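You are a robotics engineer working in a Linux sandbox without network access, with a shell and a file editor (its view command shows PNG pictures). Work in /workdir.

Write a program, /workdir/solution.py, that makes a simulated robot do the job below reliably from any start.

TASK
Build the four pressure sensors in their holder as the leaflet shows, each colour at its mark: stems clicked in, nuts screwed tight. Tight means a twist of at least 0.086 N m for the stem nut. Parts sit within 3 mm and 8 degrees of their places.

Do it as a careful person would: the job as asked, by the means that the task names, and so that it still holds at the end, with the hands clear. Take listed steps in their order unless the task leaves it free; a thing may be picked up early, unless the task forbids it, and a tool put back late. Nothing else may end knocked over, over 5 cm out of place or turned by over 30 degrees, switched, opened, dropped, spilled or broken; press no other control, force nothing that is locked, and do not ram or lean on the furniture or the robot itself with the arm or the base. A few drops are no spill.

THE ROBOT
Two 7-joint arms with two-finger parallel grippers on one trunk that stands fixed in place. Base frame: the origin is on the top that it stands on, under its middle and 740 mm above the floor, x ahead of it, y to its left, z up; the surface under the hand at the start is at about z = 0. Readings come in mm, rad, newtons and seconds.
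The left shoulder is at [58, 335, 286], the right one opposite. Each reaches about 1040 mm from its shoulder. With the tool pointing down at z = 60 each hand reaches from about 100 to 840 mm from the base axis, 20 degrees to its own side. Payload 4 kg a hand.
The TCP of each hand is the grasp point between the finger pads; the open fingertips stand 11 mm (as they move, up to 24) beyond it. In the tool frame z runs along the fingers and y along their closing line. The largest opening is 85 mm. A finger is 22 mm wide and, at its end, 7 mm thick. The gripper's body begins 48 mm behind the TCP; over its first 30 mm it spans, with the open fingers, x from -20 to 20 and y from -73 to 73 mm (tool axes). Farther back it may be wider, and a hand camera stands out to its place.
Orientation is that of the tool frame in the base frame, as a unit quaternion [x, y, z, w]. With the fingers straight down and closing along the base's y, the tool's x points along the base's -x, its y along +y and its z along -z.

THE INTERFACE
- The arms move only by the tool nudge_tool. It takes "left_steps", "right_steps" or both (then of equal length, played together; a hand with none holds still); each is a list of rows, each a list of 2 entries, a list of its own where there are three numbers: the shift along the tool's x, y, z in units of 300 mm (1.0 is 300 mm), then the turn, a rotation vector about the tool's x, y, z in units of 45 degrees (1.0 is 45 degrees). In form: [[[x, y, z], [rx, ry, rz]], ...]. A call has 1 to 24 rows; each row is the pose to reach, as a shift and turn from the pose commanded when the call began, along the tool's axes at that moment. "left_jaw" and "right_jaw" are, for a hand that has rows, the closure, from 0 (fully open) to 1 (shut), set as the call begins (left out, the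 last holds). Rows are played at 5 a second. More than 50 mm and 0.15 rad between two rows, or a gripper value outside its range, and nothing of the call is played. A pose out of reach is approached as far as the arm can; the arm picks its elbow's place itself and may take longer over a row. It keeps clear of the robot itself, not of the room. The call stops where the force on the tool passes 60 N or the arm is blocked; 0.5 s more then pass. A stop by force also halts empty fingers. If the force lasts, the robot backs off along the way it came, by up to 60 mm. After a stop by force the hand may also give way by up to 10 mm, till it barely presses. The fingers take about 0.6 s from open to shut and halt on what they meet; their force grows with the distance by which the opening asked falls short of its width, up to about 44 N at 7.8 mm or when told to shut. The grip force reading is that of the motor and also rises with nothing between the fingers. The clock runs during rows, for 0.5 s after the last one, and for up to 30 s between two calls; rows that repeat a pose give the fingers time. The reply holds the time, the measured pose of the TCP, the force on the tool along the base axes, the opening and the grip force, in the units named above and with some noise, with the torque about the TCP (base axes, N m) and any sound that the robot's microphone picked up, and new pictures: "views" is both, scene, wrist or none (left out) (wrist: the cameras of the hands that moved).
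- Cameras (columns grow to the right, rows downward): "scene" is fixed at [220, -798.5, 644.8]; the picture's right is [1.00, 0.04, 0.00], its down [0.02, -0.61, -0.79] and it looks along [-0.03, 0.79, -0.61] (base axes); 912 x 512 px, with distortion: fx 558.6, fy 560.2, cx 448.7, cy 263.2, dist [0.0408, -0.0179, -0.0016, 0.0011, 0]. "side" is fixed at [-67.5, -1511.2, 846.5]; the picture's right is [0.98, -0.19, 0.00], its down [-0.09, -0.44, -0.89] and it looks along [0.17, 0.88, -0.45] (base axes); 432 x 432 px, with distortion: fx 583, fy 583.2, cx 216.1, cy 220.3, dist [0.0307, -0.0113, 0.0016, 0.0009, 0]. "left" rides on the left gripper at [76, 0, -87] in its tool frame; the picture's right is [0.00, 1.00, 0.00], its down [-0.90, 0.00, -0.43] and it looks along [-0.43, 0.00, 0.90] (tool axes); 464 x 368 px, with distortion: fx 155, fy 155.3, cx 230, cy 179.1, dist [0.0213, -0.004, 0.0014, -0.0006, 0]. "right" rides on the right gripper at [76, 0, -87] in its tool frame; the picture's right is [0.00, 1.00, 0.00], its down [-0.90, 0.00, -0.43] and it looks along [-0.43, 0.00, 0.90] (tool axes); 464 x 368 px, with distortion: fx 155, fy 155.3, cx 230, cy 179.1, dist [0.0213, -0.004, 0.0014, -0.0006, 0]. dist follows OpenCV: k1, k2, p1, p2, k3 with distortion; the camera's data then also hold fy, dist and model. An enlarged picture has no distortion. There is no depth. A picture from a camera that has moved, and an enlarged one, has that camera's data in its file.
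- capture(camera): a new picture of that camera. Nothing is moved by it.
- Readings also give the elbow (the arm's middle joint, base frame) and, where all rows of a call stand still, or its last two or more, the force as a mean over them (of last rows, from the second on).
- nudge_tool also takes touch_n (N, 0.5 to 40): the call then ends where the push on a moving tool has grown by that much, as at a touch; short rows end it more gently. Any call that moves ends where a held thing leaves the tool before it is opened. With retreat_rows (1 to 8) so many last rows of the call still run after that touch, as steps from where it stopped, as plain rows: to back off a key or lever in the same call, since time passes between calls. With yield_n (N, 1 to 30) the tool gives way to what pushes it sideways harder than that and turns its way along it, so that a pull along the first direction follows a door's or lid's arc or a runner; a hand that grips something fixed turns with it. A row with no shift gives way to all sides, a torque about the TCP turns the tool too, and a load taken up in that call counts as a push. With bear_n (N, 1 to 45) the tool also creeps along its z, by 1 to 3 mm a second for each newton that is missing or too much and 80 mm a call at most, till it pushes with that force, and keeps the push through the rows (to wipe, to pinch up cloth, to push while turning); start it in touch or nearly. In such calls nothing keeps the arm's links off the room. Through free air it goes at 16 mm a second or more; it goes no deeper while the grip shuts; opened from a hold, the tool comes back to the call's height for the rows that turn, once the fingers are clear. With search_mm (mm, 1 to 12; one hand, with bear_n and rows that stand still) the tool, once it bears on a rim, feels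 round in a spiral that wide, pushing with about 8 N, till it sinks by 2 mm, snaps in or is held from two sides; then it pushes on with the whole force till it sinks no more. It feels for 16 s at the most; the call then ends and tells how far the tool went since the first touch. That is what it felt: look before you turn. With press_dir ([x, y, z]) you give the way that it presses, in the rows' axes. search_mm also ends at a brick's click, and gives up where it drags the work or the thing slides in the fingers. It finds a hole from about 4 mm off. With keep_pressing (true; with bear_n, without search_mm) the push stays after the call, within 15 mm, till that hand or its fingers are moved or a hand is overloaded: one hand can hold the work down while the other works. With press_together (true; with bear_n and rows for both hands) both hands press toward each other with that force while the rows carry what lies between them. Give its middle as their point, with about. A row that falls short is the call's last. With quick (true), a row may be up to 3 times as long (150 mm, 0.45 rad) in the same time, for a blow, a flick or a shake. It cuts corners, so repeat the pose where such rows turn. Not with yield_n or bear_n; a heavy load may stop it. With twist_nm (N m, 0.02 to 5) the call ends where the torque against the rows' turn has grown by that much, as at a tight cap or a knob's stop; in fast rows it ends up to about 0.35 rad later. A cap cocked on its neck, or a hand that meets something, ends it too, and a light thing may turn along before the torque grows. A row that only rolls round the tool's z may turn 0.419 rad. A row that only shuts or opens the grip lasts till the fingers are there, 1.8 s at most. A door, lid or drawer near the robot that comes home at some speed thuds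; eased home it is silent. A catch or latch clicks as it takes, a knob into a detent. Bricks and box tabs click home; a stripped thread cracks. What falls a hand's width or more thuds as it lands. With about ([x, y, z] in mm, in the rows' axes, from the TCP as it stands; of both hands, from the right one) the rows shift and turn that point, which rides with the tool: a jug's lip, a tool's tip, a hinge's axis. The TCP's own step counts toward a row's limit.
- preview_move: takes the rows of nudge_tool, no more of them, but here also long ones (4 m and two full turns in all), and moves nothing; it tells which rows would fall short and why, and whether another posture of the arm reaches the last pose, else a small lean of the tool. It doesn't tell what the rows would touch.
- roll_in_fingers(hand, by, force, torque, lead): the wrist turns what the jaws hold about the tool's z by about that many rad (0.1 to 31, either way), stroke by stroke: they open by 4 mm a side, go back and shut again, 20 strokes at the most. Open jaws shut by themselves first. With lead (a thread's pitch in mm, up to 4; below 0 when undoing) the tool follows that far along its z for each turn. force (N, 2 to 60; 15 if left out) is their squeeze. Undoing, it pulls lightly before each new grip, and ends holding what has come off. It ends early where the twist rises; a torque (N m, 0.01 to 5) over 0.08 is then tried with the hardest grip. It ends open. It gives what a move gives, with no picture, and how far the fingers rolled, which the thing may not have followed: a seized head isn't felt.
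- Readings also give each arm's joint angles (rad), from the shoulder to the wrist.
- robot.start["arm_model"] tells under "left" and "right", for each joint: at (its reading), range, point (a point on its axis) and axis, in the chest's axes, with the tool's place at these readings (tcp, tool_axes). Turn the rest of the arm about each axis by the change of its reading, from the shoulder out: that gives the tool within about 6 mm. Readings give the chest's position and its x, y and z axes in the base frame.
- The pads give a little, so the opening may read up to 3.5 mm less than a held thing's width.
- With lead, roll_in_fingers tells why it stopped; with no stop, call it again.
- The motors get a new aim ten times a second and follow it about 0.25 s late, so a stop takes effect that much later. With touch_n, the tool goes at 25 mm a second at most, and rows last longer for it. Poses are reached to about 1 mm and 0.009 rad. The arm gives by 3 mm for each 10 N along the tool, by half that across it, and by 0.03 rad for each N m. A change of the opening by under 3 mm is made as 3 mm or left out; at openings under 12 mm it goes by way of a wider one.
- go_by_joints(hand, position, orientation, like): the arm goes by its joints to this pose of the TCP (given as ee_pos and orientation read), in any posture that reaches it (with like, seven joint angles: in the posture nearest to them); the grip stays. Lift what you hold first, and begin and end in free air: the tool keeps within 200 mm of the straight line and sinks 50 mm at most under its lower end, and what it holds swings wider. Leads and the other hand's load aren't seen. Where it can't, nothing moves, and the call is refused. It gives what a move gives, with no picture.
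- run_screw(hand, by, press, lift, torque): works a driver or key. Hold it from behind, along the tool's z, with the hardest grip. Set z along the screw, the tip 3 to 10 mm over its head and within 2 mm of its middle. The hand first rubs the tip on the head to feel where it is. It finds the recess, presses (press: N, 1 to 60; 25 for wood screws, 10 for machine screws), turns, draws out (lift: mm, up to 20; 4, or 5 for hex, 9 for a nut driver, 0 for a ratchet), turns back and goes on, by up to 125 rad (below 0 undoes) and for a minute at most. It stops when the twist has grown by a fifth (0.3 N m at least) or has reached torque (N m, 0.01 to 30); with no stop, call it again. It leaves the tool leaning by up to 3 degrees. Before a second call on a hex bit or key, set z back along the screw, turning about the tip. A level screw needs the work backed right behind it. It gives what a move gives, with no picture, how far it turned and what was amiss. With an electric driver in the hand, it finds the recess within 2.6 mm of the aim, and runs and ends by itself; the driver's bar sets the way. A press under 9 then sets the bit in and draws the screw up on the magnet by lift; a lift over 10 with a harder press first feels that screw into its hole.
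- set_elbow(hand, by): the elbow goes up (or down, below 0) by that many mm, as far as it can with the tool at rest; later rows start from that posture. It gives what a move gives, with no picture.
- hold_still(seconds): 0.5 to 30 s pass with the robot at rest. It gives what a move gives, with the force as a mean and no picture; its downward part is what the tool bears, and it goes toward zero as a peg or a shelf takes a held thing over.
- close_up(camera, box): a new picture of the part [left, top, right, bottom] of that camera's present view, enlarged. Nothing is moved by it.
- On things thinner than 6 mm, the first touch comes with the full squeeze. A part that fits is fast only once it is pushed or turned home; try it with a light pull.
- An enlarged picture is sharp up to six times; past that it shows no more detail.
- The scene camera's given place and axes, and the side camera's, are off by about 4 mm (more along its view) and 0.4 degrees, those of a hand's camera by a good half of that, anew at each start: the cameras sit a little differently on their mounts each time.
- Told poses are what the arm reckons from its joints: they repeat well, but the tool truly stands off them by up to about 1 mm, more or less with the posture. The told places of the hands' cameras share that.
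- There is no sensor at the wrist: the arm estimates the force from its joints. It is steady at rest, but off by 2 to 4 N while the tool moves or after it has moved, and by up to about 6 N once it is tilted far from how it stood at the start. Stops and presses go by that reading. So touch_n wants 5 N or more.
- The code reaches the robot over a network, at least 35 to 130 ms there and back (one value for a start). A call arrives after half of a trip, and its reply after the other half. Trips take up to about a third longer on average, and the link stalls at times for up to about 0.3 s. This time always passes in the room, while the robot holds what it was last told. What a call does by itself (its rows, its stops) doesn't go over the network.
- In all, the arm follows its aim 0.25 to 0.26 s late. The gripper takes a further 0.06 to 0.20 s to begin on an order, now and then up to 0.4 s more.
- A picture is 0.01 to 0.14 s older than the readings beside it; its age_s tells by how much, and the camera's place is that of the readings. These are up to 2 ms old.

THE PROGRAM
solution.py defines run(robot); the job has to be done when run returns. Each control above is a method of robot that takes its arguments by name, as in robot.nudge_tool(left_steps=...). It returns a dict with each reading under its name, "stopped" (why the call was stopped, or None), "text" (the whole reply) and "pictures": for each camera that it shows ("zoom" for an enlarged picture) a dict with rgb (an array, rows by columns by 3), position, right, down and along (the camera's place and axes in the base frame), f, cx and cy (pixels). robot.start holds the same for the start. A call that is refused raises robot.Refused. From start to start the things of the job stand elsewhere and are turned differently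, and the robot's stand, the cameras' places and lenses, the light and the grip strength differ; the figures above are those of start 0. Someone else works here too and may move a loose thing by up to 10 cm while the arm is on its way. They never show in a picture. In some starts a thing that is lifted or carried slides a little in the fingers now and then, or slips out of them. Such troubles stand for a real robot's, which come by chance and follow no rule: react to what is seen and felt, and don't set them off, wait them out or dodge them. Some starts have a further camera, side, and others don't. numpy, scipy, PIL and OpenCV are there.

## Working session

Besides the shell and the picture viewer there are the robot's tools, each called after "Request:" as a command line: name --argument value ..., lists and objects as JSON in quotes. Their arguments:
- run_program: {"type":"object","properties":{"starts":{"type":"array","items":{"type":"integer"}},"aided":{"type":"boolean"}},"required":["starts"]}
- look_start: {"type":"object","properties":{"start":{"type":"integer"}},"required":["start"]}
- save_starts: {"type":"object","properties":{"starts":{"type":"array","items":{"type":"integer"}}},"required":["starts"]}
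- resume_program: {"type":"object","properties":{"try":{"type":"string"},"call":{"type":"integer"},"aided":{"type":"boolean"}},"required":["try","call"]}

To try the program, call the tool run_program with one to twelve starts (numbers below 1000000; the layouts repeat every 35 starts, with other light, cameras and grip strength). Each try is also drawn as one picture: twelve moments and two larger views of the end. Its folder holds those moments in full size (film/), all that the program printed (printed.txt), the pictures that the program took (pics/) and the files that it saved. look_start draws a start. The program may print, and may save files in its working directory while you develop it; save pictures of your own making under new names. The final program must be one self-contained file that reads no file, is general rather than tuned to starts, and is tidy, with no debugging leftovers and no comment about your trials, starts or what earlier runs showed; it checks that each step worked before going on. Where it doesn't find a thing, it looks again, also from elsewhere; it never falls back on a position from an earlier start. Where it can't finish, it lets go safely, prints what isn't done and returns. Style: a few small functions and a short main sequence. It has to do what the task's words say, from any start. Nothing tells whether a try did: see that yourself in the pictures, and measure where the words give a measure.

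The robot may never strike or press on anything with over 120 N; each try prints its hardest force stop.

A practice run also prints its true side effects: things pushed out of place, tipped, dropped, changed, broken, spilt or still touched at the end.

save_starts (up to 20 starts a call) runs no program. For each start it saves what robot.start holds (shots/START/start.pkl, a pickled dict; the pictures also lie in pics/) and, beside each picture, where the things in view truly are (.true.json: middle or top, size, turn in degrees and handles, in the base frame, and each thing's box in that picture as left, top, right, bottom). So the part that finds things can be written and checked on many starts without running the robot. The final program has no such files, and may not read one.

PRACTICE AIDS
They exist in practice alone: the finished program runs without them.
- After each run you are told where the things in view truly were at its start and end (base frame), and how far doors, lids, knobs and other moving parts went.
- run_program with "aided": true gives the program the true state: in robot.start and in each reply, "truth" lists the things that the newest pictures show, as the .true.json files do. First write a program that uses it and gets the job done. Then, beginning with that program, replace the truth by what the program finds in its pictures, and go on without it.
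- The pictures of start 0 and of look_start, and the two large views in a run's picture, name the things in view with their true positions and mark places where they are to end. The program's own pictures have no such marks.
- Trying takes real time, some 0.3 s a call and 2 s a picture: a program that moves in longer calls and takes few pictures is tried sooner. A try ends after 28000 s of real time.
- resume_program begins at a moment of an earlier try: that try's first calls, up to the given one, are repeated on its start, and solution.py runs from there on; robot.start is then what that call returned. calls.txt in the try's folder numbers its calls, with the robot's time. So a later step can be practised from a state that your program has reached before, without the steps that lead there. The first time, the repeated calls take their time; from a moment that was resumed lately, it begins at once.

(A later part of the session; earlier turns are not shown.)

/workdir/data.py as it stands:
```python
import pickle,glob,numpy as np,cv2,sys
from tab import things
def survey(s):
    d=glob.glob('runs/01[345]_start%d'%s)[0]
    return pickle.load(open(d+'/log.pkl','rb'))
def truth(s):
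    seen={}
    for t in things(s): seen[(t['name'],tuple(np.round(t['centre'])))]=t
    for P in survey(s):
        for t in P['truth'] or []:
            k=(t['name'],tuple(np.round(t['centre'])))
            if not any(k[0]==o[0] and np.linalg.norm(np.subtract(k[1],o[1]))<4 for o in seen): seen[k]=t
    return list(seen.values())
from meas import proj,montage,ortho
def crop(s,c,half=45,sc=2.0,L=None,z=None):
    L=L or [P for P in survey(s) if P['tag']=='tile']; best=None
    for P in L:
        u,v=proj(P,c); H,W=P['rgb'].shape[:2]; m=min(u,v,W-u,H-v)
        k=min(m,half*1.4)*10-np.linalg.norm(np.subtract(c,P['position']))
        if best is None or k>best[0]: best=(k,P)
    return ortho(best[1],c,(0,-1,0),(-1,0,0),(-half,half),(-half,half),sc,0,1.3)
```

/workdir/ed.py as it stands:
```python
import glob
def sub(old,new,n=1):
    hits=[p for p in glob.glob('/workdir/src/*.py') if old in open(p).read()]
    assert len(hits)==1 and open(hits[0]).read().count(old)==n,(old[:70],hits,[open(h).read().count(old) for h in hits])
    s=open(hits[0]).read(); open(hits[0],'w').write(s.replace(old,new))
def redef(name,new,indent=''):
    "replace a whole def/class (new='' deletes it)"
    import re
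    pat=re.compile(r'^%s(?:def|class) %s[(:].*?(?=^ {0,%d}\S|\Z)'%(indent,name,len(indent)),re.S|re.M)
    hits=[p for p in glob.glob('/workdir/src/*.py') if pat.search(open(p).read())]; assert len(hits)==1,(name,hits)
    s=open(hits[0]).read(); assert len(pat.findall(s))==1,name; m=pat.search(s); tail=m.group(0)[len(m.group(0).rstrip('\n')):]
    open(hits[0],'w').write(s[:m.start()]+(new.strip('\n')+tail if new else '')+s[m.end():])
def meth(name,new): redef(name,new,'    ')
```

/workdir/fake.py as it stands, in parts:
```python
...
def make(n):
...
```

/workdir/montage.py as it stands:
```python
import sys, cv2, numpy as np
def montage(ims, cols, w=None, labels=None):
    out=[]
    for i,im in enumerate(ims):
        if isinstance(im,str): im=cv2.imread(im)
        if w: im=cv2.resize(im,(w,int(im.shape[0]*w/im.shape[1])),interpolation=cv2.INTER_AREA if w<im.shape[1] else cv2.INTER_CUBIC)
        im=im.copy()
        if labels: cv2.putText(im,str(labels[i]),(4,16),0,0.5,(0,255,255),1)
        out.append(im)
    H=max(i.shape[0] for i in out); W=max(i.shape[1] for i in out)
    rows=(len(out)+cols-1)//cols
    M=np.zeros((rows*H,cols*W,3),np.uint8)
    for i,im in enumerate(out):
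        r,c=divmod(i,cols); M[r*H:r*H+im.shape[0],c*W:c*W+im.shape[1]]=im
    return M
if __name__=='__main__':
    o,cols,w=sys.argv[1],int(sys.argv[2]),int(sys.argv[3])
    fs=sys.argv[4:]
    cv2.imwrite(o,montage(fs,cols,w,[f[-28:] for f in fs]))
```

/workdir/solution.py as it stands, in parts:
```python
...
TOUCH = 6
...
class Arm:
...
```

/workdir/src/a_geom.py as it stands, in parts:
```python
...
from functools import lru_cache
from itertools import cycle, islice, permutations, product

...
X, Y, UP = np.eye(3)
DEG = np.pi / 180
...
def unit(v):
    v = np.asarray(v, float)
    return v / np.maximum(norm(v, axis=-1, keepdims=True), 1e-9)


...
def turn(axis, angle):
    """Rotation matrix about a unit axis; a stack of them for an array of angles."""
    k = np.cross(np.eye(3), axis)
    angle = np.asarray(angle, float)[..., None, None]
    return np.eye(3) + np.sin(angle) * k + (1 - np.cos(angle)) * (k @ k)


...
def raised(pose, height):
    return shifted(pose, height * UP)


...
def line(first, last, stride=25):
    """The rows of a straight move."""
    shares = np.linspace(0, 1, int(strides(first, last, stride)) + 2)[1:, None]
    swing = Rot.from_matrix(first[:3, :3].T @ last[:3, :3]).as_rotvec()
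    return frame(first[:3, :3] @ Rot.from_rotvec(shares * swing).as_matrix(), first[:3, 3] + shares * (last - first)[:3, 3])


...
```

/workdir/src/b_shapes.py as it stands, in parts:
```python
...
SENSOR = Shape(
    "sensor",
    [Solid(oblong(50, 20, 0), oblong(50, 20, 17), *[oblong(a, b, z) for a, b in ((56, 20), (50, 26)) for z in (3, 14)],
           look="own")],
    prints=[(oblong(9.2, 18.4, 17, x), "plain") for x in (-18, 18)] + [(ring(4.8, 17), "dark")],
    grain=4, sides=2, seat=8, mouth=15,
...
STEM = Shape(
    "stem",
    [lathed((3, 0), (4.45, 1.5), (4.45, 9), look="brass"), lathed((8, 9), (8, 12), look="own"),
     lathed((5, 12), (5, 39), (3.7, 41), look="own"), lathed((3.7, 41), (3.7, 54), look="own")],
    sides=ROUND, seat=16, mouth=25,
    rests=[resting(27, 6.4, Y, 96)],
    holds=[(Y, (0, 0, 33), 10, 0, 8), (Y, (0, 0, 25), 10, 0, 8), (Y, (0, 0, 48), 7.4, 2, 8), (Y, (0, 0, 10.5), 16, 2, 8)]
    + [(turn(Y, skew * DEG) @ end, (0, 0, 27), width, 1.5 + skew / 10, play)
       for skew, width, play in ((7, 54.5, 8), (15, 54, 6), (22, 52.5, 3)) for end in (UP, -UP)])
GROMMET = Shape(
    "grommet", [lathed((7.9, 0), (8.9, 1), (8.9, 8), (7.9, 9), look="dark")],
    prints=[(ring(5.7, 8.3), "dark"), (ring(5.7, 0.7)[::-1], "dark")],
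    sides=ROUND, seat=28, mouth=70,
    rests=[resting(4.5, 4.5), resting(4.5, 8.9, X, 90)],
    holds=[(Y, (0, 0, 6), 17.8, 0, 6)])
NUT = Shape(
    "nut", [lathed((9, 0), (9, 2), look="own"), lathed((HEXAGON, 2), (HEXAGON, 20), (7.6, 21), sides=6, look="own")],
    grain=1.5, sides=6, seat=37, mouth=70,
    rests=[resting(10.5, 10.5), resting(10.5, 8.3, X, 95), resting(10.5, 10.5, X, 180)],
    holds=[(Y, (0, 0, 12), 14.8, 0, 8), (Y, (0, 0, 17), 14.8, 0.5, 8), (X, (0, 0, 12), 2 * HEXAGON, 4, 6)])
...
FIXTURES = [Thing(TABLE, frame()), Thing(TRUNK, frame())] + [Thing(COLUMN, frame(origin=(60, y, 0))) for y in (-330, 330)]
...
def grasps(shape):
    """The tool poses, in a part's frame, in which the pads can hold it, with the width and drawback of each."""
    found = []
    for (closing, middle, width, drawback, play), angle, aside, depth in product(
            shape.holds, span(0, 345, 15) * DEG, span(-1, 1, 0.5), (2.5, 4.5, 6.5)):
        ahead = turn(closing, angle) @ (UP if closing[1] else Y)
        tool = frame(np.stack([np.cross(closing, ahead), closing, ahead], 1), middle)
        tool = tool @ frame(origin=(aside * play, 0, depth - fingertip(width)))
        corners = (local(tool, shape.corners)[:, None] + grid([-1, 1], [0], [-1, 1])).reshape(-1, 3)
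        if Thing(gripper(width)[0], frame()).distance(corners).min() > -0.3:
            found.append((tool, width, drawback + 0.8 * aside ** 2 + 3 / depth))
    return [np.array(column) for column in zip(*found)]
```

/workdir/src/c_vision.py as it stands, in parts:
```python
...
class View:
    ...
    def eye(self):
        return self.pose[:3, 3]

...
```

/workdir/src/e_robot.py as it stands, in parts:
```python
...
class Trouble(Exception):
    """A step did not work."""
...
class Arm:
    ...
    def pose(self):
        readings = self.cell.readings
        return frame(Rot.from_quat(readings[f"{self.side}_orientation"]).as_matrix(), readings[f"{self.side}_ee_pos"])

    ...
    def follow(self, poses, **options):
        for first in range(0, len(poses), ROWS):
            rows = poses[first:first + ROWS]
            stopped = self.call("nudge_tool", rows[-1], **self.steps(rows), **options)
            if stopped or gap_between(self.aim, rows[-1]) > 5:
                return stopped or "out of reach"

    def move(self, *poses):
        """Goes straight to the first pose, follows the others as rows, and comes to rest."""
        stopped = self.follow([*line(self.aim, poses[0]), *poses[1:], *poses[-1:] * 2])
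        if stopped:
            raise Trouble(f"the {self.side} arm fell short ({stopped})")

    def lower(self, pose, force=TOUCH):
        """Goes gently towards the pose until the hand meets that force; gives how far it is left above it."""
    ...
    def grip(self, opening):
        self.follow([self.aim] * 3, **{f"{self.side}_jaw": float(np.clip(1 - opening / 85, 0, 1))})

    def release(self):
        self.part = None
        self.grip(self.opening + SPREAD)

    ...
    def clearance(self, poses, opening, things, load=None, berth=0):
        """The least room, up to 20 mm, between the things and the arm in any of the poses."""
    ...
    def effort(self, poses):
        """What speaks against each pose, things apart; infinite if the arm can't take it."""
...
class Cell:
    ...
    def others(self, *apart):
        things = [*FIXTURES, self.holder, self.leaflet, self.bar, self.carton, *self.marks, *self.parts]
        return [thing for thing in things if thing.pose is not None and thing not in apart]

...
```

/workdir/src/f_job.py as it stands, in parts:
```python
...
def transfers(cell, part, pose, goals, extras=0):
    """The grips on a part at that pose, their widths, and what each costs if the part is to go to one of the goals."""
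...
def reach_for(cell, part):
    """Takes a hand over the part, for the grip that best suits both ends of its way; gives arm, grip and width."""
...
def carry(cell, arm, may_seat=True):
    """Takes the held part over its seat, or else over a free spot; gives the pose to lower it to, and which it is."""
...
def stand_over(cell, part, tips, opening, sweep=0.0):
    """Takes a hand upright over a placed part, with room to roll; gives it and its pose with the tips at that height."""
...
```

```bash
cd /workdir; python3 - <<'E'
from ed import *
meth('move','''
    def move(self, *poses):
        """Goes straight from pose to pose and comes to rest."""
        stopped = self.follow(np.vstack([line(*leg, 45) for leg in pairwise([self.aim, *poses, *poses[-1:] * 2])]))
        if stopped:
            raise Trouble(f"the {self.side} arm fell short ({stopped})")
''')
sub("islice, permutations","islice, pairwise, permutations")
E
cat > tmp/a.py <<'E'
from fake import *
T,W,D=grasps(STEM); print(np.unique(W,return_counts=True))
c=make(0); p=[p for p in c.parts if p.name=='blue stem'][0]; a=c.arms[1]
g,w,(o,cost,pen)=transfers(c,p,p.pose,p.pose[None])
for wd in np.unique(w):
    I=np.flatnonzero((w==wd)&(o[:,1,2,2]<-0.95))
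    r=[(min(x:=[a.clearance(o[i,1],wd+4,[t]) for t in (FIXTURES[0],c.bar)]),x,o[i,1,2,1]) for i in I]
    print(wd,len(I),max(r,default=None))
E
python3 - < tmp/a.py
```

```text
(array([ 7.4, 10. , 16. , 52.5, 54. , 54.5]), array([141, 452, 360, 720, 720, 720]))
7.4 6 (np.float64(-7.562259483337402), [np.float64(1.2169307231903077), np.float64(-7.562259483337402)], np.float64(1.217938055844715e-16))
10.0 48 (np.float64(-5.958249855041504), [np.float64(2.9219895362854005), np.float64(-5.958249855041504)], np.float64(1.217938055844715e-16))
16.0 52 (np.float64(-6.524437332153321), [np.float64(5.378451919555664), np.float64(-6.524437332153321)], np.float64(1.217938055844715e-16))
52.5 444 (np.float64(-3.360672616958618), [np.float64(-3.360672616958618), np.float64(-2.4629150390624996)], np.float64(0.2257245225637813))
54.0 668 (np.float64(0.7644744873046876), [np.float64(1.7412923336029054), np.float64(0.7644744873046876)], np.float64(0.08104339690978407))
54.5 902 (np.float64(4.436090087890625), [np.float64(4.436090087890625), np.float64(4.845962142944336)], np.float64(0.001214453547578951))
```

```bash
cd /workdir; python3 - <<'E'
from ed import *
sub("""    + [(turn(Y, skew * DEG) @ end, (0, 0, 27), width, 1.5 + skew / 10, play)
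       for skew, width, play in ((7, 54.5, 8), (15, 54, 6), (22, 52.5, 3)) for end in (UP, -UP)])""",
"""    + [(turn(Y, -6 * DEG) @ turn(X, skew * DEG) @ end, (0, 0, 27), width, 1.5 + abs(skew) / 10, 8 - abs(skew) / 5)
       for skew, width in ((0, 54.4), (11, 54.4), (-11, 54.4), (22, 53), (-22, 53)) for end in (UP, -UP)])""")
sub("(UP if closing[1] else Y)","unit(np.cross(closing, np.eye(3)[abs(closing).argmin()]))")
E
cat > t_plan.py <<'E'
import os; os.environ['OMP_NUM_THREADS']=os.environ['OPENBLAS_NUM_THREADS']='1'
from fake import *
from multiprocessing import Pool
verbose='v' in sys.argv; stems='s' in sys.argv
def job(n):
    c=make(n); out=[]; t00=time.time(); ns=0
    for sh in (SENSOR,STEM) if stems else (SENSOR,STEM,GROMMET,NUT):
      for p in [p for p in c.parts if p.shape is sh and p.pose is not None]*3:
        if stems and sh is SENSOR: p.pose=p.goal; p.done=True
        if p.done or getattr(p,'fails',0)>1: continue
        t0=time.time(); stage='reach'
        try:
            at=p.middle
            arm,g,w=reach_for(c,p); tool=p.pose@g; cl=arm.clearance(raised(tool,6),w+4,c.others(p)); e1=arm.effort(tool)
            arm.move(tool); arm.grip(w); arm.part,arm.hold=p,inv(g); stage='carry'; k=len(c.robot.trace)
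            goal,seated=carry(c,arm); top=max((T@arm.hold)[2,3] for T in c.robot.trace[k:]); arm.move(goal@g); e2=arm.effort(arm.pose); t2=np.arccos(-arm.pose[2,2].clip(-1,1))/DEG; arm.release()
            msg='  %s %s %s w%.0f tilt %.0f/%.0f eff %.1f/%.1f clr %.1f top %.0f %s'%(p.name,at.round(),arm.side,w,np.arccos(-tool[2,2].clip(-1,1))/DEG,t2,e1,e2,cl,top,'' if seated else 'STAGED')
            if seated:
                p.placed=p.done=True; stage='over'
                arm,tool=stand_over(c,p,*((48,25,240*DEG) if sh is NUT else (sh.seat+sh.height,0))); arm.move(tool)
            else: ns+=1; p.st=getattr(p,'st',0)+1
            if verbose or (not seated and p.st>1) or cl<2.5 or e1+e2>6 or top>200 or time.time()-t0>15: out.append(msg+' %.1fs'%(time.time()-t0))
        except Trouble as e:
            out.append('  FAIL %s %s %s %s %.1fs'%(p.name,at.round(),stage,e,time.time()-t0)); p.fails=getattr(p,'fails',0)+1
            for a in c.arms: a.part=None
        p.attempts+=1
    if out: print(n,"staged",ns,'%.0fs'%(time.time()-t00),*['\n'+o for o in out],flush=True)
import lib
lib.track=lambda *a,**k:1; Arm.picture=lambda *a:None
Pool(2).map(job,eval(sys.argv[1]),1)
E
./mk; (python3 t_plan.py "range(35)" s > tmp/plan.txt 2>&1 &)
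```

```text
1329 solution.py
```

Request:
run_program --starts '[26,1,5,10]' --aided true

```text
start 26: the program ran to its end; ended at 1274 s after 1017 calls; force stops 0; side effects: none; picture: runs/017_start26/film.png
truly, at the start (base frame, mm): wheel sensor middle [284.0, 89.0, 9.0], turned -89.0 degrees; rubber grommet middle [299.0, 322.0, 5.0], turned 91.0 degrees; wheel sensor middle [253.0, 163.0, 9.0], turned -87.0 degrees; rubber grommet middle [284.0, -44.0, 5.0], turned 95.0 degrees; wheel sensor middle [396.0, 172.0, 9.0], turned 157.0 degrees; rubber grommet middle [224.0, -70.0, 5.0], turned 91.0 degrees; wheel sensor middle [380.0, 314.0, 9.0], turned -42.0 degrees; rubber grommet middle [465.0, -360.0, 5.0], turned -49.0 degrees; sensor stem middle [370.0, -395.0, 34.0], turned -90.0 degrees; stem nut middle [92.0, -248.0, 11.0], turned -145.0 degrees; sensor stem middle [334.0, -525.0, 6.0], turned -42.0 degrees; stem nut middle [176.0, -357.0, 11.0], turned -133.0 degrees; sensor stem middle [334.0, -296.0, 6.0], turned -28.0 degrees; stem nut middle [264.0, -449.0, 11.0], turned 96.0 degrees; sensor stem middle [370.0, -345.0, 34.0], turned -90.0 degrees; stem nut middle [155.0, -155.0, 11.0], turned -59.0 degrees
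truly, at the end (base frame, mm): wheel sensor middle [379.0, 25.0, 17.0], turned -90.0 degrees; rubber grommet middle [299.0, 322.0, 5.0], turned 91.0 degrees; wheel sensor middle [381.0, -45.0, 17.0], turned -90.0 degrees; rubber grommet middle [284.0, -44.0, 5.0], turned 95.0 degrees; wheel sensor middle [379.0, -115.0, 17.0], turned 90.0 degrees; rubber grommet middle [224.0, -70.0, 5.0], turned 91.0 degrees; wheel sensor middle [260.0, -182.0, 9.0], turned -90.0 degrees; rubber grommet middle [465.0, -360.0, 5.0], turned -49.0 degrees; sensor stem middle [370.0, -395.0, 34.0], turned -90.0 degrees; stem nut middle [92.0, -248.0, 11.0], turned -145.0 degrees; sensor stem middle [334.0, -525.0, 6.0], turned -42.0 degrees; stem nut middle [176.0, -357.0, 11.0], turned -133.0 degrees; sensor stem middle [334.0, -296.0, 6.0], turned -28.0 degrees; stem nut middle [264.0, -449.0, 11.0], turned 96.0 degrees; sensor stem middle [370.0, -345.0, 34.0], turned -90.0 degrees; stem nut middle [155.0, -155.0, 11.0], turned -59.0 degrees
red sensor: it does not go in
yellow sensor: it does not go in
blue sensor: it does not go in
red sensor: it does not go in
blue sensor: it does not go in
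red sensor: it does not go in
blue sensor: it does not go in
red sensor: it does not go in
blue sensor: it does not go in
red sensor: it does not go in
blue sensor: it does not go in
blue sensor: it does not go in
CRASH ).get('_MAXT', 12) and name == 'build_in': raise SystemError('dev stop')
                                                                           ^^^^^^^^^^^^^^^^^^^^^^^^^^^^^
SystemError: dev stop

calls 1017 sim 1274 real 1152 cpu 75 {'carry': 48, 'build_in': 65}

start 1: the program ran to its end; ended at 1173 s after 793 calls; force stops 0; side effects: ts seal green is still touched; picture: runs/017_start1/film.png
truly, at the start (base frame, mm): wheel sensor middle [363.0, 218.0, 9.0], turned 131.0 degrees; rubber grommet middle [228.0, -122.0, 5.0], turned 26.0 degrees; wheel sensor middle [268.0, 245.0, 9.0], turned 28.0 degrees; rubber grommet middle [512.0, 46.0, 5.0], turned -162.0 degrees; wheel sensor middle [450.0, 118.0, 9.0], turned 22.0 degrees; rubber grommet middle [138.0, 33.0, 5.0], turned 92.0 degrees; wheel sensor middle [439.0, 252.0, 9.0], turned 10.0 degrees; rubber grommet middle [457.0, -305.0, 5.0], turned 141.0 degrees; sensor stem middle [406.0, -354.0, 6.0], turned 171.0 degrees; stem nut middle [149.0, -185.0, 11.0], turned 101.0 degrees; sensor stem middle [345.0, -417.0, 6.0], turned -92.0 degrees; stem nut middle [272.0, -309.0, 11.0], turned -137.0 degrees; sensor stem middle [468.0, -233.0, 6.0], turned -30.0 degrees; stem nut middle [366.0, -479.0, 11.0], turned 168.0 degrees; sensor stem middle [454.0, -264.0, 6.0], turned 177.0 degrees; stem nut middle [200.0, -171.0, 11.0], turned 19.0 degrees
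truly, at the end (base frame, mm): wheel sensor middle [381.0, 125.0, 17.0], turned 90.0 degrees; rubber grommet middle [295.0, -19.0, 5.0], turned -35.0 degrees; wheel sensor middle [380.0, 54.0, 17.0], turned -90.0 degrees; rubber grommet middle [380.0, -16.0, 33.0], turned -157.0 degrees; wheel sensor middle [380.0, -16.0, 17.0], turned 90.0 degrees; rubber grommet middle [274.0, -26.0, 4.0], turned -11.0 degrees; wheel sensor middle [380.0, -85.0, 17.0], turned -90.0 degrees; rubber grommet middle [380.0, -85.0, 33.0], turned 136.0 degrees; sensor stem middle [381.0, 125.0, 43.0], turned -76.0 degrees; stem nut middle [149.0, -185.0, 11.0], turned 101.0 degrees; sensor stem middle [380.0, 54.0, 43.0], turned -165.0 degrees; stem nut middle [272.0, -309.0, 11.0], turned -137.0 degrees; sensor stem middle [380.0, -16.0, 43.0], turned -61.0 degrees; stem nut middle [366.0, -479.0, 11.0], turned 168.0 degrees; sensor stem middle [380.0, -85.0, 43.0], turned -61.0 degrees; stem nut middle [200.0, -171.0, 11.0], turned 19.0 degrees
yellow sensor: it does not go in
green sensor: it does not go in
blue sensor: it slipped out of the fingers
green sensor: it does not go in
red sensor's stem: the fingers did not get hold of it
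red sensor's grommet: there is no way to put it down
yellow sensor's grommet: it slipped out of the fingers
red sensor's grommet: there is no way to put it down
yellow sensor's grommet: there is no way to put it down
CRASH ).get('_MAXT', 12) and name == 'build_in': raise SystemError('dev stop')
                                                                           ^^^^^^^^^^^^^^^^^^^^^^^^^^^^^
SystemError: dev stop

calls 793 sim 1173 real 979 cpu 67 {'reach_for': 18, 'pick': 18, 'carry': 27, 'build_in': 57}

start 5: the program ran to its end; ended at 1240 s after 877 calls; force stops 0; side effects: none; picture: runs/017_start5/film.png
truly, at the start (base frame, mm): wheel sensor middle [315.0, 321.0, 9.0], turned -59.0 degrees; rubber grommet middle [443.0, 98.0, 5.0], turned 92.0 degrees; wheel sensor middle [232.0, 419.0, 9.0], turned 125.0 degrees; rubber grommet middle [296.0, 71.0, 5.0], turned 41.0 degrees; wheel sensor middle [428.0, 327.0, 9.0], turned -33.0 degrees; rubber grommet middle [427.0, -218.0, 5.0], turned 11.0 degrees; wheel sensor middle [318.0, 495.0, 9.0], turned -38.0 degrees; rubber grommet middle [248.0, 17.0, 5.0], turned -115.0 degrees; sensor stem middle [406.0, -264.0, 6.0], turned -122.0 degrees; stem nut middle [178.0, -102.0, 11.0], turned 119.0 degrees; sensor stem middle [435.0, -305.0, 6.0], turned -93.0 degrees; stem nut middle [230.0, -192.0, 11.0], turned -154.0 degrees; sensor stem middle [449.0, -149.0, 6.0], turned -26.0 degrees; stem nut middle [219.0, -263.0, 11.0], turned -22.0 degrees; sensor stem middle [362.0, -204.0, 34.0], turned -89.0 degrees; stem nut middle [222.0, -55.0, 11.0], turned -120.0 degrees
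truly, at the end (base frame, mm): wheel sensor middle [379.0, 174.0, 17.0], turned 90.0 degrees; rubber grommet middle [443.0, 98.0, 5.0], turned 92.0 degrees; wheel sensor middle [379.0, 104.0, 17.0], turned 90.0 degrees; rubber grommet middle [393.0, 29.0, 31.0], turned 14.0 degrees; wheel sensor middle [381.0, 35.0, 17.0], turned -90.0 degrees; rubber grommet middle [363.0, 104.0, 31.0], turned 7.0 degrees; wheel sensor middle [380.0, -35.0, 17.0], turned -90.0 degrees; rubber grommet middle [392.0, 168.0, 31.0], turned -71.0 degrees; sensor stem middle [379.0, 174.0, 43.0], turned -44.0 degrees; stem nut middle [178.0, -102.0, 11.0], turned 119.0 degrees; sensor stem middle [379.0, 104.0, 43.0], turned -120.0 degrees; stem nut middle [230.0, -192.0, 11.0], turned -154.0 degrees; sensor stem middle [381.0, 35.0, 43.0], turned 132.0 degrees; stem nut middle [219.0, -263.0, 11.0], turned -22.0 degrees; sensor stem middle [380.0, -35.0, 43.0], turned 104.0 degrees; stem nut middle [222.0, -53.0, 11.0], turned -116.0 degrees
red sensor: it does not go in
blue sensor: it does not go in
red sensor: it does not go in
red sensor: it does not go in
blue sensor's stem: there is no way to put it down
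red sensor's grommet: its top is -4 mm off its height
yellow sensor's grommet: its top is -5 mm off its height
blue sensor's grommet: no hand can get at it
red sensor's grommet: no hand can get at it
yellow sensor's grommet: no hand can get at it
blue sensor's grommet: its top is -5 mm off its height
red sensor's grommet: no hand can get at it
CRASH ).get('_MAXT', 12) and name == 'build_in': raise SystemError('dev stop')
                                                                           ^^^^^^^^^^^^^^^^^^^^^^^^^^^^^
SystemError: dev stop

calls 877 sim 1240 real 1081 cpu 92 {'reach_for': 49, 'pick': 49, 'carry': 16, 'build_in': 81}

start 10: the program ran to its end; ended at 1208 s after 1017 calls; force stops 0; side effects: none; picture: runs/017_start10/film.png
truly, at the start (base frame, mm): wheel sensor middle [205.0, 92.0, 9.0], turned -89.0 degrees; rubber grommet middle [362.0, 93.0, 5.0], turned -154.0 degrees; wheel sensor middle [349.0, 208.0, 9.0], turned -175.0 degrees; rubber grommet middle [450.0, -60.0, 5.0], turned -99.0 degrees; wheel sensor middle [447.0, 47.0, 9.0], turned -1.0 degrees; rubber grommet middle [292.0, -318.0, 5.0], turned 48.0 degrees; wheel sensor middle [482.0, 191.0, 9.0], turned -113.0 degrees; rubber grommet middle [217.0, -279.0, 5.0], turned -96.0 degrees; sensor stem middle [336.0, -426.0, 6.0], turned -154.0 degrees; stem nut middle [307.0, -398.0, 11.0], turned -173.0 degrees; sensor stem middle [386.0, -480.0, 34.0], turned -95.0 degrees; stem nut middle [195.0, -458.0, 11.0], turned -29.0 degrees; sensor stem middle [292.0, -233.0, 6.0], turned 2.0 degrees; stem nut middle [330.0, -510.0, 11.0], turned -19.0 degrees; sensor stem middle [358.0, -384.0, 6.0], turned -161.0 degrees; stem nut middle [120.0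, -254.0, 11.0], turned 134.0 degrees
truly, at the end (base frame, mm): wheel sensor middle [259.0, 12.0, 9.0], turned 90.0 degrees; rubber grommet middle [362.0, 93.0, 5.0], turned -154.0 degrees; wheel sensor middle [261.0, -76.0, 9.0], turned 90.0 degrees; rubber grommet middle [450.0, -60.0, 5.0], turned -99.0 degrees; wheel sensor middle [261.0, -146.0, 9.0], turned -90.0 degrees; rubber grommet middle [292.0, -318.0, 5.0], turned 48.0 degrees; wheel sensor middle [402.0, 250.0, 9.0], turned -120.0 degrees; rubber grommet middle [217.0, -279.0, 5.0], turned -96.0 degrees; sensor stem middle [336.0, -426.0, 6.0], turned -154.0 degrees; stem nut middle [307.0, -398.0, 11.0], turned -173.0 degrees; sensor stem middle [386.0, -480.0, 34.0], turned -95.0 degrees; stem nut middle [195.0, -458.0, 11.0], turned -29.0 degrees; sensor stem middle [292.0, -233.0, 6.0], turned 2.0 degrees; stem nut middle [330.0, -510.0, 11.0], turned -19.0 degrees; sensor stem middle [358.0, -384.0, 6.0], turned -161.0 degrees; stem nut middle [120.0, -254.0, 11.0], turned 134.0 degrees
red sensor: it does not go in
yellow sensor: it is no longer there
green sensor: it does not go in
red sensor: it does not go in
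yellow sensor: it does not go in
green sensor: it does not go in
red sensor: it does not go in
yellow sensor: it does not go in
green sensor: it does not go in
red sensor: it does not go in
yellow sensor: it does not go in
green sensor: it does not go in
CRASH ).get('_MAXT', 12) and name == 'build_in': raise SystemError('dev stop')
                                                                           ^^^^^^^^^^^^^^^^^^^^^^^^^^^^^
SystemError: dev stop

calls 1017 sim 1208 real 1057 cpu 90 {'carry': 63, 'build_in': 80}
```

```bash
cd /workdir; cat tmp/plan.txt | awk '!s[substr($0,1,34)]++' | head -70; grep -h -B1 TROUBLE runs/017_*/log.txt | cut -c1-200 | head -80
```

```text
2 staged 0 3s 
  FAIL yellow stem [945.  40.   6.] reach no hand can get at it 1.1s 
3 staged 1 7s 
  FAIL blue stem [ 472. -326.    6.] carry there is no way to put it down 2.1s 
6 staged 1 5s 
  green stem [ 320. -189.    6.] left w54 tilt 2/2 eff 0.1/0.1 clr 2.2 top 57 STAGED 4.8s 
  blue stem [ 223. -225.    6.] right w10 tilt 36/60 eff 2.8/3.7 clr 8.2 top 54  0.1s
7 staged 5 18s 
  yellow stem [ 308. -289.    6.] left w10 tilt 6/6 eff 0.0/0.0 clr 6.9 top 53 STAGED 3.1s
10 staged 3 9s 
  green stem [ 252. -193.    6.] left w10 tilt 51/45 eff 1.2/0.9 clr 6.9 top 205  0.2s 
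  blue stem [ 259. -124.    6.] left w10 tilt 6/6 eff 0.2/0.0 clr 6.9 top 53 STAGED 3.1s
9 staged 0 16s 
  FAIL yellow stem [ 407. -463.    6.] carry there is no way to put it down 2.5s 
  FAIL green stem [ 425. -239.    6.] carry there is no way to put it down 3.3s 
  FAIL blue stem [ 405. -344.    6.] carry there is no way to put it down 2.8s 
13 staged 0 8s 
  FAIL green stem [ 406. -277.    6.] reach no hand can get at it 3.4s 
16 staged 3 12s 
  FAIL red stem [ 406. -390.    6.] carry there is no way to put it down 2.5s 
  green stem [ 289. -322.    6.] left w10 tilt 6/6 eff 0.0/0.0 clr 6.9 top 53 STAGED 2.2s
17 staged 2 13s 
  FAIL red stem [ 412. -286.    6.] carry there is no way to put it down 2.1s 
  green stem [ 475. -189.    6.] left w54 tilt 0/0 eff 0.0/0.0 clr -21.0 top 367 STAGED 2.5s 
  FAIL blue stem [ 436. -214.    6.] carry there is no way to put it down 2.5s 
18 staged 1 9s 
  FAIL red stem [ 334. -486.    6.] carry there is no way to put it down 2.4s 
20 staged 4 19s 
  blue stem [ 290. -330.    6.] left w10 tilt 6/6 eff 0.0/0.0 clr 6.9 top 53 STAGED 9.2s
21 staged 2 26s 
  blue stem [ 394. -292.    6.] right w54 tilt 15/15 eff 0.1/0.1 clr 3.2 top 56 STAGED 19.0s
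22 staged 3 18s 
  FAIL red stem [ 409. -262.    6.] carry there is no way to put it down 8.3s
23 staged 1 9s 
  FAIL yellow stem [ 291. -424.    6.] reach no hand can get at it 3.4s 
24 staged 3 17s 
  FAIL green stem [ 373. -303.    6.] reach no hand can get at it 4.8s 
27 staged 1 10s 
  FAIL green stem [ 413. -261.    6.] reach no hand can get at it 3.9s 
28 staged 2 8s 
  FAIL red stem [834.  79.   6.] reach no hand can get at it 1.5s 
  green stem [ 569. -100.    6.] right w10 tilt 51/45 eff 1.2/0.9 clr -1.3 top 53  0.2s
29 staged 2 12s 
  FAIL yellow stem [ 405. -495.    6.] carry there is no way to put it down 2.8s 
  blue stem [ 261. -114.    6.] left w10 tilt 51/45 eff 1.4/0.9 clr -1.0 top 135  0.2s
30 staged 4 15s 
  FAIL red stem [ 374. -366.    6.] carry there is no way to put it down 2.6s 
  green stem [ 232. -218.    6.] right w10 tilt 36/36 eff 0.6/0.6 clr 6.6 top 53 STAGED 1.2s
31 staged 5 13s 
  green stem [ 247. -343.    6.] right w10 tilt 36/36 eff 1.8/0.6 clr 4.2 top 53 STAGED 1.1s 
  green stem [ 247. -343.    6.] left w16 tilt 6/6 eff 2.9/0.0 clr 6.1 top 53 STAGED 3.7s
33 staged 2 10s 
  FAIL yellow stem [933.  66.   6.] reach no hand can get at it 1.3s 
  green stem [ 514. -172.    6.] left w10 tilt 9/9 eff 0.1/0.0 clr 7.1 top 364 STAGED 4.8s
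 168  202.7     . nudge r 3 {'right_jaw': 0.57} [341.  277.   31.2] F [-1.3  0.9 -0.1] Tz 0.10 o36.7 g0 
 168  202.7   TROUBLE it does not go in
--
 237  295.8     . nudge l 3 {'left_jaw': 0.57} [257.9 -14.   36.2] F [-1.   0.9  0. ] Tz -0.01 o36.7 g0 
 237  295.8   TROUBLE it does not go in
--
 253  317.7     . nudge l 19  [426.6 180.7  70.1] F [-1.6  2.5 -1.5] Tz -0.04 o0.0 g26 stopped in row 6 (left hand): the held thing left the tool; the commanded pose is now the measured one
 253  317.7     TROUBLE it slipped out of the fingers
--
 343  436.4     . nudge l 3 {'left_jaw': 0.57} [260.2 -14.4  31.2] F [-1.1  2.5  0.5] Tz 0.10 o36.7 g0 
 343  436.4   TROUBLE it does not go in
--
 436  602.2     . nudge r 3 {'right_jaw': 0.3} [ 423.2 -352.8   38.5] F [0.  0.  0.7] Tz 0.15 o59.7 g0 
 436  602.2     TROUBLE the fingers did not get hold of it
--
 661  963.8   > carry 
 661  963.8     TROUBLE there is no way to put it down
 661  963.8   > carry 
 661  963.8     TROUBLE there is no way to put it down
--
 676  994.4     . nudge l 3 {'left_jaw': 0.82} [143.3  29.1  26.7] F [-1.7 -0.5  0.8] Tz -0.23 o16.5 g2 stopped in row 3 (left hand): the held thing left the tool; the commanded pose is now the measur
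 676  994.4     TROUBLE it slipped out of the fingers
--
 750 1113.9   > carry 
 750 1113.9     TROUBLE there is no way to put it down
 750 1113.9   > carry 
 750 1113.9     TROUBLE there is no way to put it down
--
 782 1152.6   > carry 
 782 1152.6     TROUBLE there is no way to put it down
 782 1152.6   > carry 
 782 1152.6     TROUBLE there is no way to put it down
--
 793 1173.0     . nudge r 21 {'touch_n': 6} [293.6 -19.1  32.9] F [ 1.2 -0.4  1.5] Tz -0.09 o21.9 g0 stopped in row 21 (right hand): the force on the tool changed by as much as was asked; the commande
 793 1173.0     TROUBLE the fingers did not get hold of it
--
 177  164.6     . nudge l 3 {'left_jaw': 0.57} [259.7 -27.5  31. ] F [-0.2 -0.2 -0.2] Tz -0.01 o36.8 g0 
 177  164.6   TROUBLE it does not go in
--
 195  182.3     < track yellow sensor 0.00 [348.9 207.9   8.5] ax[-0.08  1.    0.  ] ERR[-71.1  63.9  -0.5] 
 195  182.3     TROUBLE it is no longer there
--
 260  263.4     . nudge l 3 {'left_jaw': 0.57} [ 260.8 -145.8   33.1] F [ 0.  -1.   0.7] Tz 0.07 o36.8 g0 
 260  263.4   TROUBLE it does not go in
--
 345  376.7     . nudge l 3 {'left_jaw': 0.57} [276.4 135.5  31.4] F [-0.5  0.1  0.5] Tz -0.04 o36.8 g0 
 345  376.7   TROUBLE it does not go in
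--
 428  476.4     . nudge l 3 {'left_jaw': 0.57} [260.9 -56.6  31.3] F [ 0.2 -0.5  0.8] Tz 0.04 o36.8 g0 
 428  476.4   TROUBLE it does not go in
--
 493  554.8     . nudge l 3 {'left_jaw': 0.57} [ 260.3 -145.8   31.6] F [-0.6 -1.1  1. ] Tz 0.17 o36.8 g0 
 493  554.8   TROUBLE it does not go in
--
 588  670.0     . nudge l 3 {'left_jaw': 0.57} [293.4 213.6  33.8] F [ 0.9 -0.5  0.1] Tz 0.13 o36.8 g0 
 588  670.0   TROUBLE it does not go in
--
 652  744.0     . nudge l 3 {'left_jaw': 0.57} [265.  -72.1  31.8] F [-0.8  0.3  0.6] Tz 0.00 o36.8 g0 
 652  744.0   TROUBLE it does not go in
--
 716  817.6     . nudge l 3 {'left_jaw': 0.57} [ 245.8 -141.7   31.5] F [ 1.1 -1.2 -0.2] Tz 0.04 o36.8 g0 
 716  817.6   TROUBLE it does not go in
--
 801  935.8     . nudge l 3 {'left_jaw': 0.57} [256.3  10.2  32.8] F [1.3 0.7 1.3] Tz 0.07 o36.8 g0 
 801  935.8   TROUBLE it does not go in
--
 868 1016.4     . nudge l 3 {'left_jaw': 0.57} [260.8 -75.6  32. ] F [ 0.6 -0.8 -0.1] Tz 0.12 o36.8 g0 
 868 1016.4   TROUBLE it does not go in
--
 932 1093.4     . nudge l 3 {'left_jaw': 0.57} [ 262.2 -145.5   31.7] F [ 0.3 -1.3  0.6] Tz -0.06 o36.8 g0 
 932 1093.4   TROUBLE it does not go in
--
1017 1208.2     . nudge l 3 {'left_jaw': 0.57} [260.1  11.9  32.7] F [-0.3 -0.1  0. ] Tz 0.02 o36.8 g0 
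1017 1208.2   TROUBLE it does not go in
--
 143  156.3     . nudge r 3 {'right_jaw': 0.57} [258.7  24.9  31.2] F [-2.2 -0.7  0.4] Tz 0.05 o36.7 g0 
 143  156.3   TROUBLE it does not go in
--
 208  236.0     . nudge r 3 {'right_jaw': 0.57} [279.4 177.6  30.9] F [-1.   0.7 -1.7] Tz 0.17 o36.7 g0 
 208  236.0   TROUBLE it does not go in
```

```bash
cd /workdir; cat > lg <<'E'
#!/bin/bash
# lg run from to
awk -v a=$2 -v b=$3 '$1>=a && $1<=b' runs/$1/log.txt | sed -e 's/stopped in row \([0-9]*\) ([a-z]* hand): the force on the tool changed.*/TOUCH\1/; s/; the commanded.*//; s/  */ /g; s/\[ /[/g' | cut -c1-${4:-150}
E
chmod +x lg; ./lg 017_start10 110 150; ./lg 017_start26 80 104
```

```text
 110 92.0 . preview right hand would fall short: row 12, 13, 14, 15, 16, 17, 18 (row 12: joint 1 at its end (1 is at the shoulder); short by 40.0 mm a
 111 92.0 . preview right hand would fall short: row 12, 13, 14, 15, 16, 17, 18, 19 (row 12: joint 1 at its end (1 is at the shoulder); short by 30.0 
 112 92.0 . preview right hand would fall short: row 11, 12, 13, 14, 15, 16, 17, 18, 19, 20 (row 11: joint 1 at its end (1 is at the shoulder); short 
 113 92.0 . preview right hand would fall short: row 15, 16, 17, 18, 19, 20, 21, 22, 23, 24 (row 15: joint 1 at its end (1 is at the shoulder); short 
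 114 92.0 . preview right hand would fall short: row 16, 17, 18, 19, 20, 21, 22, 23, 24 (row 16: joint 1 at its end (1 is at the shoulder); short by 2
 115 92.0 . preview right hand would fall short: row 15, 16, 17, 18, 19, 20, 21, 22, 23, 24 (row 15: joint 1 at its end (1 is at the shoulder); short 
 116 92.0 . preview right hand would fall short: row 12, 13, 14, 15, 16, 17, 18 (row 12: joint 1 at its end (1 is at the shoulder); short by 40.0 mm a
 117 92.0 . preview right hand would fall short: row 12, 13, 14, 15, 16, 17, 18, 19 (row 12: joint 1 at its end (1 is at the shoulder); short by 30.0 
 118 92.0 . preview right hand would fall short: row 11, 12, 13, 14, 15, 16, 17, 18, 19, 20 (row 11: joint 1 at its end (1 is at the shoulder); short 
 120 96.7 . nudge l 16 [209.6 91.2 69. ] F [0.9 -0.2 -1.2] Tz -0.03 o85.1 g0 
 121 98.2 . nudge l 3 {'left_jaw': 0.55} [209.7 91.2 69.1] F [0.8 -0.4 -1. ] Tz -0.04 o37.6 g0 
 121 98.2 < reach_for red sensor left,[5.5 -0. 32.7],26 
 121 98.2 tilt 15 q [0.85 0.5 0.08 2.23 -0.39 0.64 -0.46]
 122 98.2 < track red sensor 0.86 [204.3 92. 8.5] ax[1. 0.02 0. ] ERR[-0.7 -0. -0.5] 
 123 99.5 . nudge l 3 [209.4 90.4 68.9] F [0.3 -0.4 -1. ] Tz -0.05 o37.6 g0 
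 124 104.3 . nudge l 21 {'touch_n': 6} [208.5 90.3 31.6] F [-0.7 -0.7 1.3] Tz 0.07 o37.6 g0 
 125 105.9 . nudge l 3 {'left_jaw': 1.0} [208.9 90.1 31.1] F [-0.9 -1.1 0.6] Tz -0.07 o25.9 g38 
 125 105.9 < pick red sensor left 
 125 105.9 > carry 
 127 108.8 . nudge l 11 [383.6 -26.4 64.6] F [0. -0.2 0.6] Tz 0.00 o25.9 g37 
 127 108.8 < carry [380. -24.8 8. ],True 
 127 108.8 tilt 15 q [0.81 0.81 0.15 1.5 -0.32 1.06 -0.5 ]
 127 108.8 > insert 
 128 108.8 < track holder 0.31 [370.3 -131. 7.5] ax[0. -1. 0.] 
 128 108.8 < track_held red sensor [380.2 -26.7 34.9] [380.2 -26.6 43.4] ax[1. -0.01 0. ] ERR[-0.8 0.4 1.4] 
 129 110.1 . nudge l 3 [381.8 -27.7 48.3] F [-1.2 -1. -0.9] Tz -0.03 o25.9 g38 
 130 111.5 . nudge l 9 {'touch_n': 6} [381.9 -27.8 45.6] F [-1.2 -0.8 0.7] Tz 0.09 o25.9 g38 TOUCH4
 131 112.7 . nudge l 3 [381.9 -27.7 65.4] F [-0.3 0.9 -2. ] Tz -0.11 o25.9 g38 
 131 112.7 > carry 
 133 114.4 . nudge l 5 [383.2 -25.4 64.9] F [-0.7 -0.1 -0.3] Tz -0.09 o25.9 g37 
 133 114.4 < carry [379.2 -26. 8. ],True 
 133 114.4 tilt 15 q [0.8 0.81 0.14 1.5 -0.32 1.06 -0.5 ]
 133 114.4 > insert 
 134 114.4 < track holder 0.32 [370.2 -130.9 7.5] ax[0. -1. 0.] 
 134 114.4 < track_held red sensor [380. -25.6 35.6] [380. -25.6 44.1] ax[1. -0.01 0. ] ERR[-0. 0.4 1.1] 
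 135 115.8 . nudge l 3 [382.8 -25.5 49.3] F [-0.6 -0.7 -1.3] Tz -0.07 o25.9 g38 
 136 117.8 . nudge l 9 {'touch_n': 6} [382.6 -25.3 40.9] F [0.6 -0.4 1.7] Tz 0.01 o25.9 g38 TOUCH7
 137 119.0 . nudge l 3 [382.3 -25.7 60.8] F [-1.4 -0.7 -2.2] Tz -0.07 o25.9 g38 
 137 119.0 > carry 
 139 120.7 . nudge l 5 [383. -26.1 63.9] F [1.2 0.3 -0.1] Tz 0.23 o25.9 g38 
 139 120.7 < carry [379.2 -25.9 8. ],True 
 139 120.7 tilt 16 q [0.8 0.82 0.14 1.49 -0.31 1.08 -0.52]
 139 120.7 > insert 
 140 120.7 < track holder 0.33 [370.3 -131. 7.5] ax[0. -1. 0.] 
 140 120.7 < track_held red sensor [379.8 -26.1 34.7] [379.8 -26.1 43.2] ax[1. 0.01 -0. ] ERR[-0.2 -0.1 1.2] 
 141 122.0 . nudge l 3 [380.2 -26.3 49.2] F [0. 0.1 -0.2] Tz 0.11 o25.9 g37 
 142 123.6 . nudge l 9 {'touch_n': 6} [380.9 -26.3 45.3] F [-0.1 0.7 0.9] Tz 0.10 o25.9 g38 TOUCH5
 143 124.8 . nudge l 3 [380.7 -26.2 65. ] F [-1. -0.3 -0.9] Tz -0.25 o25.9 g38 
 143 124.8 > carry 
 145 126.5 . nudge l 5 [382.2 -26.2 64.2] F [-0.8 0. -0.3] Tz -0.02 o25.9 g38 
 145 126.5 < carry [379.2 -26. 8. ],True 
 145 126.5 tilt 15 q [0.81 0.82 0.14 1.49 -0.3 1.07 -0.52]
 145 126.5 > insert 
 146 126.5 < track holder 0.33 [370.1 -131. 7.5] ax[-0. -1. 0.] 
 146 126.5 < track_held red sensor [379.3 -25.9 35.1] [379.2 -26. 43.6] ax[1. -0. 0.] ERR[0.2 0. 1.6] 
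 147 127.8 . nudge l 3 [383.8 -25.7 49.1] F [-0.2 0.8 -0.1] Tz 0.03 o25.9 g38 
 148 129.8 . nudge l 9 {'touch_n': 6} [383.6 -25.5 41.1] F [-0.1 0.3 0.9] Tz 0.14 o25.9 g38 TOUCH7
 149 131.0 . nudge l 3 [383.2 -25.6 61.3] F [-0.1 0.9 -1.9] Tz -0.02 o25.9 g38 
 149 131.0 > carry 
 80 80.7 . nudge r 19 [280. 172.8 119. ] F [-1.6 1.4 -1.6] Tz -0.10 o85.3 g0 
 82 82.2 . nudge r 4 [214.8 135. 119.8] F [-2.2 0.3 -3.2] Tz -0.08 o85.3 g0 
 83 82.2 < track holder 0.16 [369.7 -77.6 7.5] ax[-0. -1. 0.] 
 83 82.2 < find_part red sensor 0.89,[284.2 89.3 0. ] [284.2 89.3 8.5] ax[1. 0.02 0. ] ERR[0.2 0.3 -0.5] 
 83 82.2 < settle red sensor [284.2 89.3 0. ] [284.2 89.3 8.5] ax[1. 0.02 0. ] ERR[0.2 0.3 -0.5] 
 83 82.2 < inspect red sensor True 
 83 82.2 > pick red sensor
 83 82.2 > reach_for red sensor
 85 86.3 . nudge r 13 [284.2 89.3 68.9] F [-1.5 1.2 -0.6] Tz -0.09 o85.3 g0 
 86 87.5 . set_e r 0 {'by': 300} [284.3 89.3 69.1] F [-0.9 2.2 -0.5] Tz -0.03 o85.3 g0 right hand out of reach, approached as far as the arm can: row 
 87 89.3 . nudge r 3 {'right_jaw': 0.55} [284.3 89.3 69.1] F [-0.9 2.1 -0.7] Tz -0.03 o37.4 g0 
 87 89.3 < reach_for red sensor right,[0. 0. 31.4],26 
 87 89.3 tilt 0 q [0.93 0.7 -0.22 1.71 0.2 0.75 -1.24]
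 88 89.3 < track red sensor 0.76 [283.3 89.1 8.5] ax[1. 0.02 0. ] ERR[-0.7 0.1 -0.5] 
 89 90.7 . nudge r 3 [283.6 88.9 69. ] F [-2.9 1.6 -2.9] Tz -0.03 o37.4 g0 
 90 95.4 . nudge r 21 {'touch_n': 6} [283.5 89.2 31.1] F [-1.3 2. -1.3] Tz 0.02 o37.4 g0 
 91 96.8 . nudge r 3 {'right_jaw': 1.0} [283.5 89.2 31.2] F [-1.3 1.6 -0.4] Tz 0.03 o25.9 g35 
 91 96.8 < pick red sensor right 
 91 96.8 > carry 
 93 99.1 . nudge r 8 [379.7 26.9 65.8] F [-2.3 2.7 -1.7] Tz 0.00 o25.9 g35 
 93 99.1 < carry [379.2 27.3 8. ],True 
 93 99.1 tilt 0 q [0.71 0.71 -0.21 1.72 0.21 0.73 -1.03]
 93 99.1 > insert 
 94 99.1 < track holder 0.23 [369.7 -77.6 7.5] ax[-0. -1. 0.] 
 94 99.1 < track_held red sensor [380. 27.2 35.5] [380. 27.2 44. ] ax[1. -0.01 0. ] ERR[-1. -0.8 1. ] 
 95 100.5 . nudge r 3 [379.5 26.9 50.9] F [-1.9 1.6 -1.6] Tz -0.04 o25.9 g35 
 96 102.2 . nudge r 9 {'touch_n': 6} [379.7 26.9 46.2] F [-0.8 1.1 -1.8] Tz 0.05 o25.9 g35 TOUCH5
 97 103.4 . nudge r 3 [379.4 26.9 66.4] F [0. 2. -1.3] Tz -0.17 o25.9 g35 
 97 103.4 > carry 
 99 105.1 . nudge r 5 [378.4 27. 65.2] F [-3.1 1.1 -0.2] Tz 0.07 o25.9 g35 
 99 105.1 < carry [379.2 27.3 8. ],True 
 99 105.1 tilt 0 q [0.7 0.71 -0.21 1.72 0.2 0.73 -1.01]
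 99 105.1 > insert 
 100 105.1 < track holder 0.23 [369.7 -77.6 7.5] ax[-0. -1. 0.] 
 100 105.1 < track_held red sensor [378.7 27.5 35.1] [378.7 27.5 43.6] ax[1. -0. 0.] ERR[-0.3 -0.5 0.6] 
 101 106.4 . nudge r 3 [378.6 26.7 50.4] F [-3.1 -0.2 -2.3] Tz 0.06 o25.9 g35 
 102 108.0 . nudge r 9 {'touch_n': 6} [379.1 27.3 46. ] F [-3.4 1.6 -0.7] Tz -0.03 o25.9 g35 TOUCH5
 103 109.2 . nudge r 3 [378.4 26.8 66.2] F [-2.7 1.3 -1.4] Tz -0.20 o25.9 g35 
 103 109.2 > carry 
```

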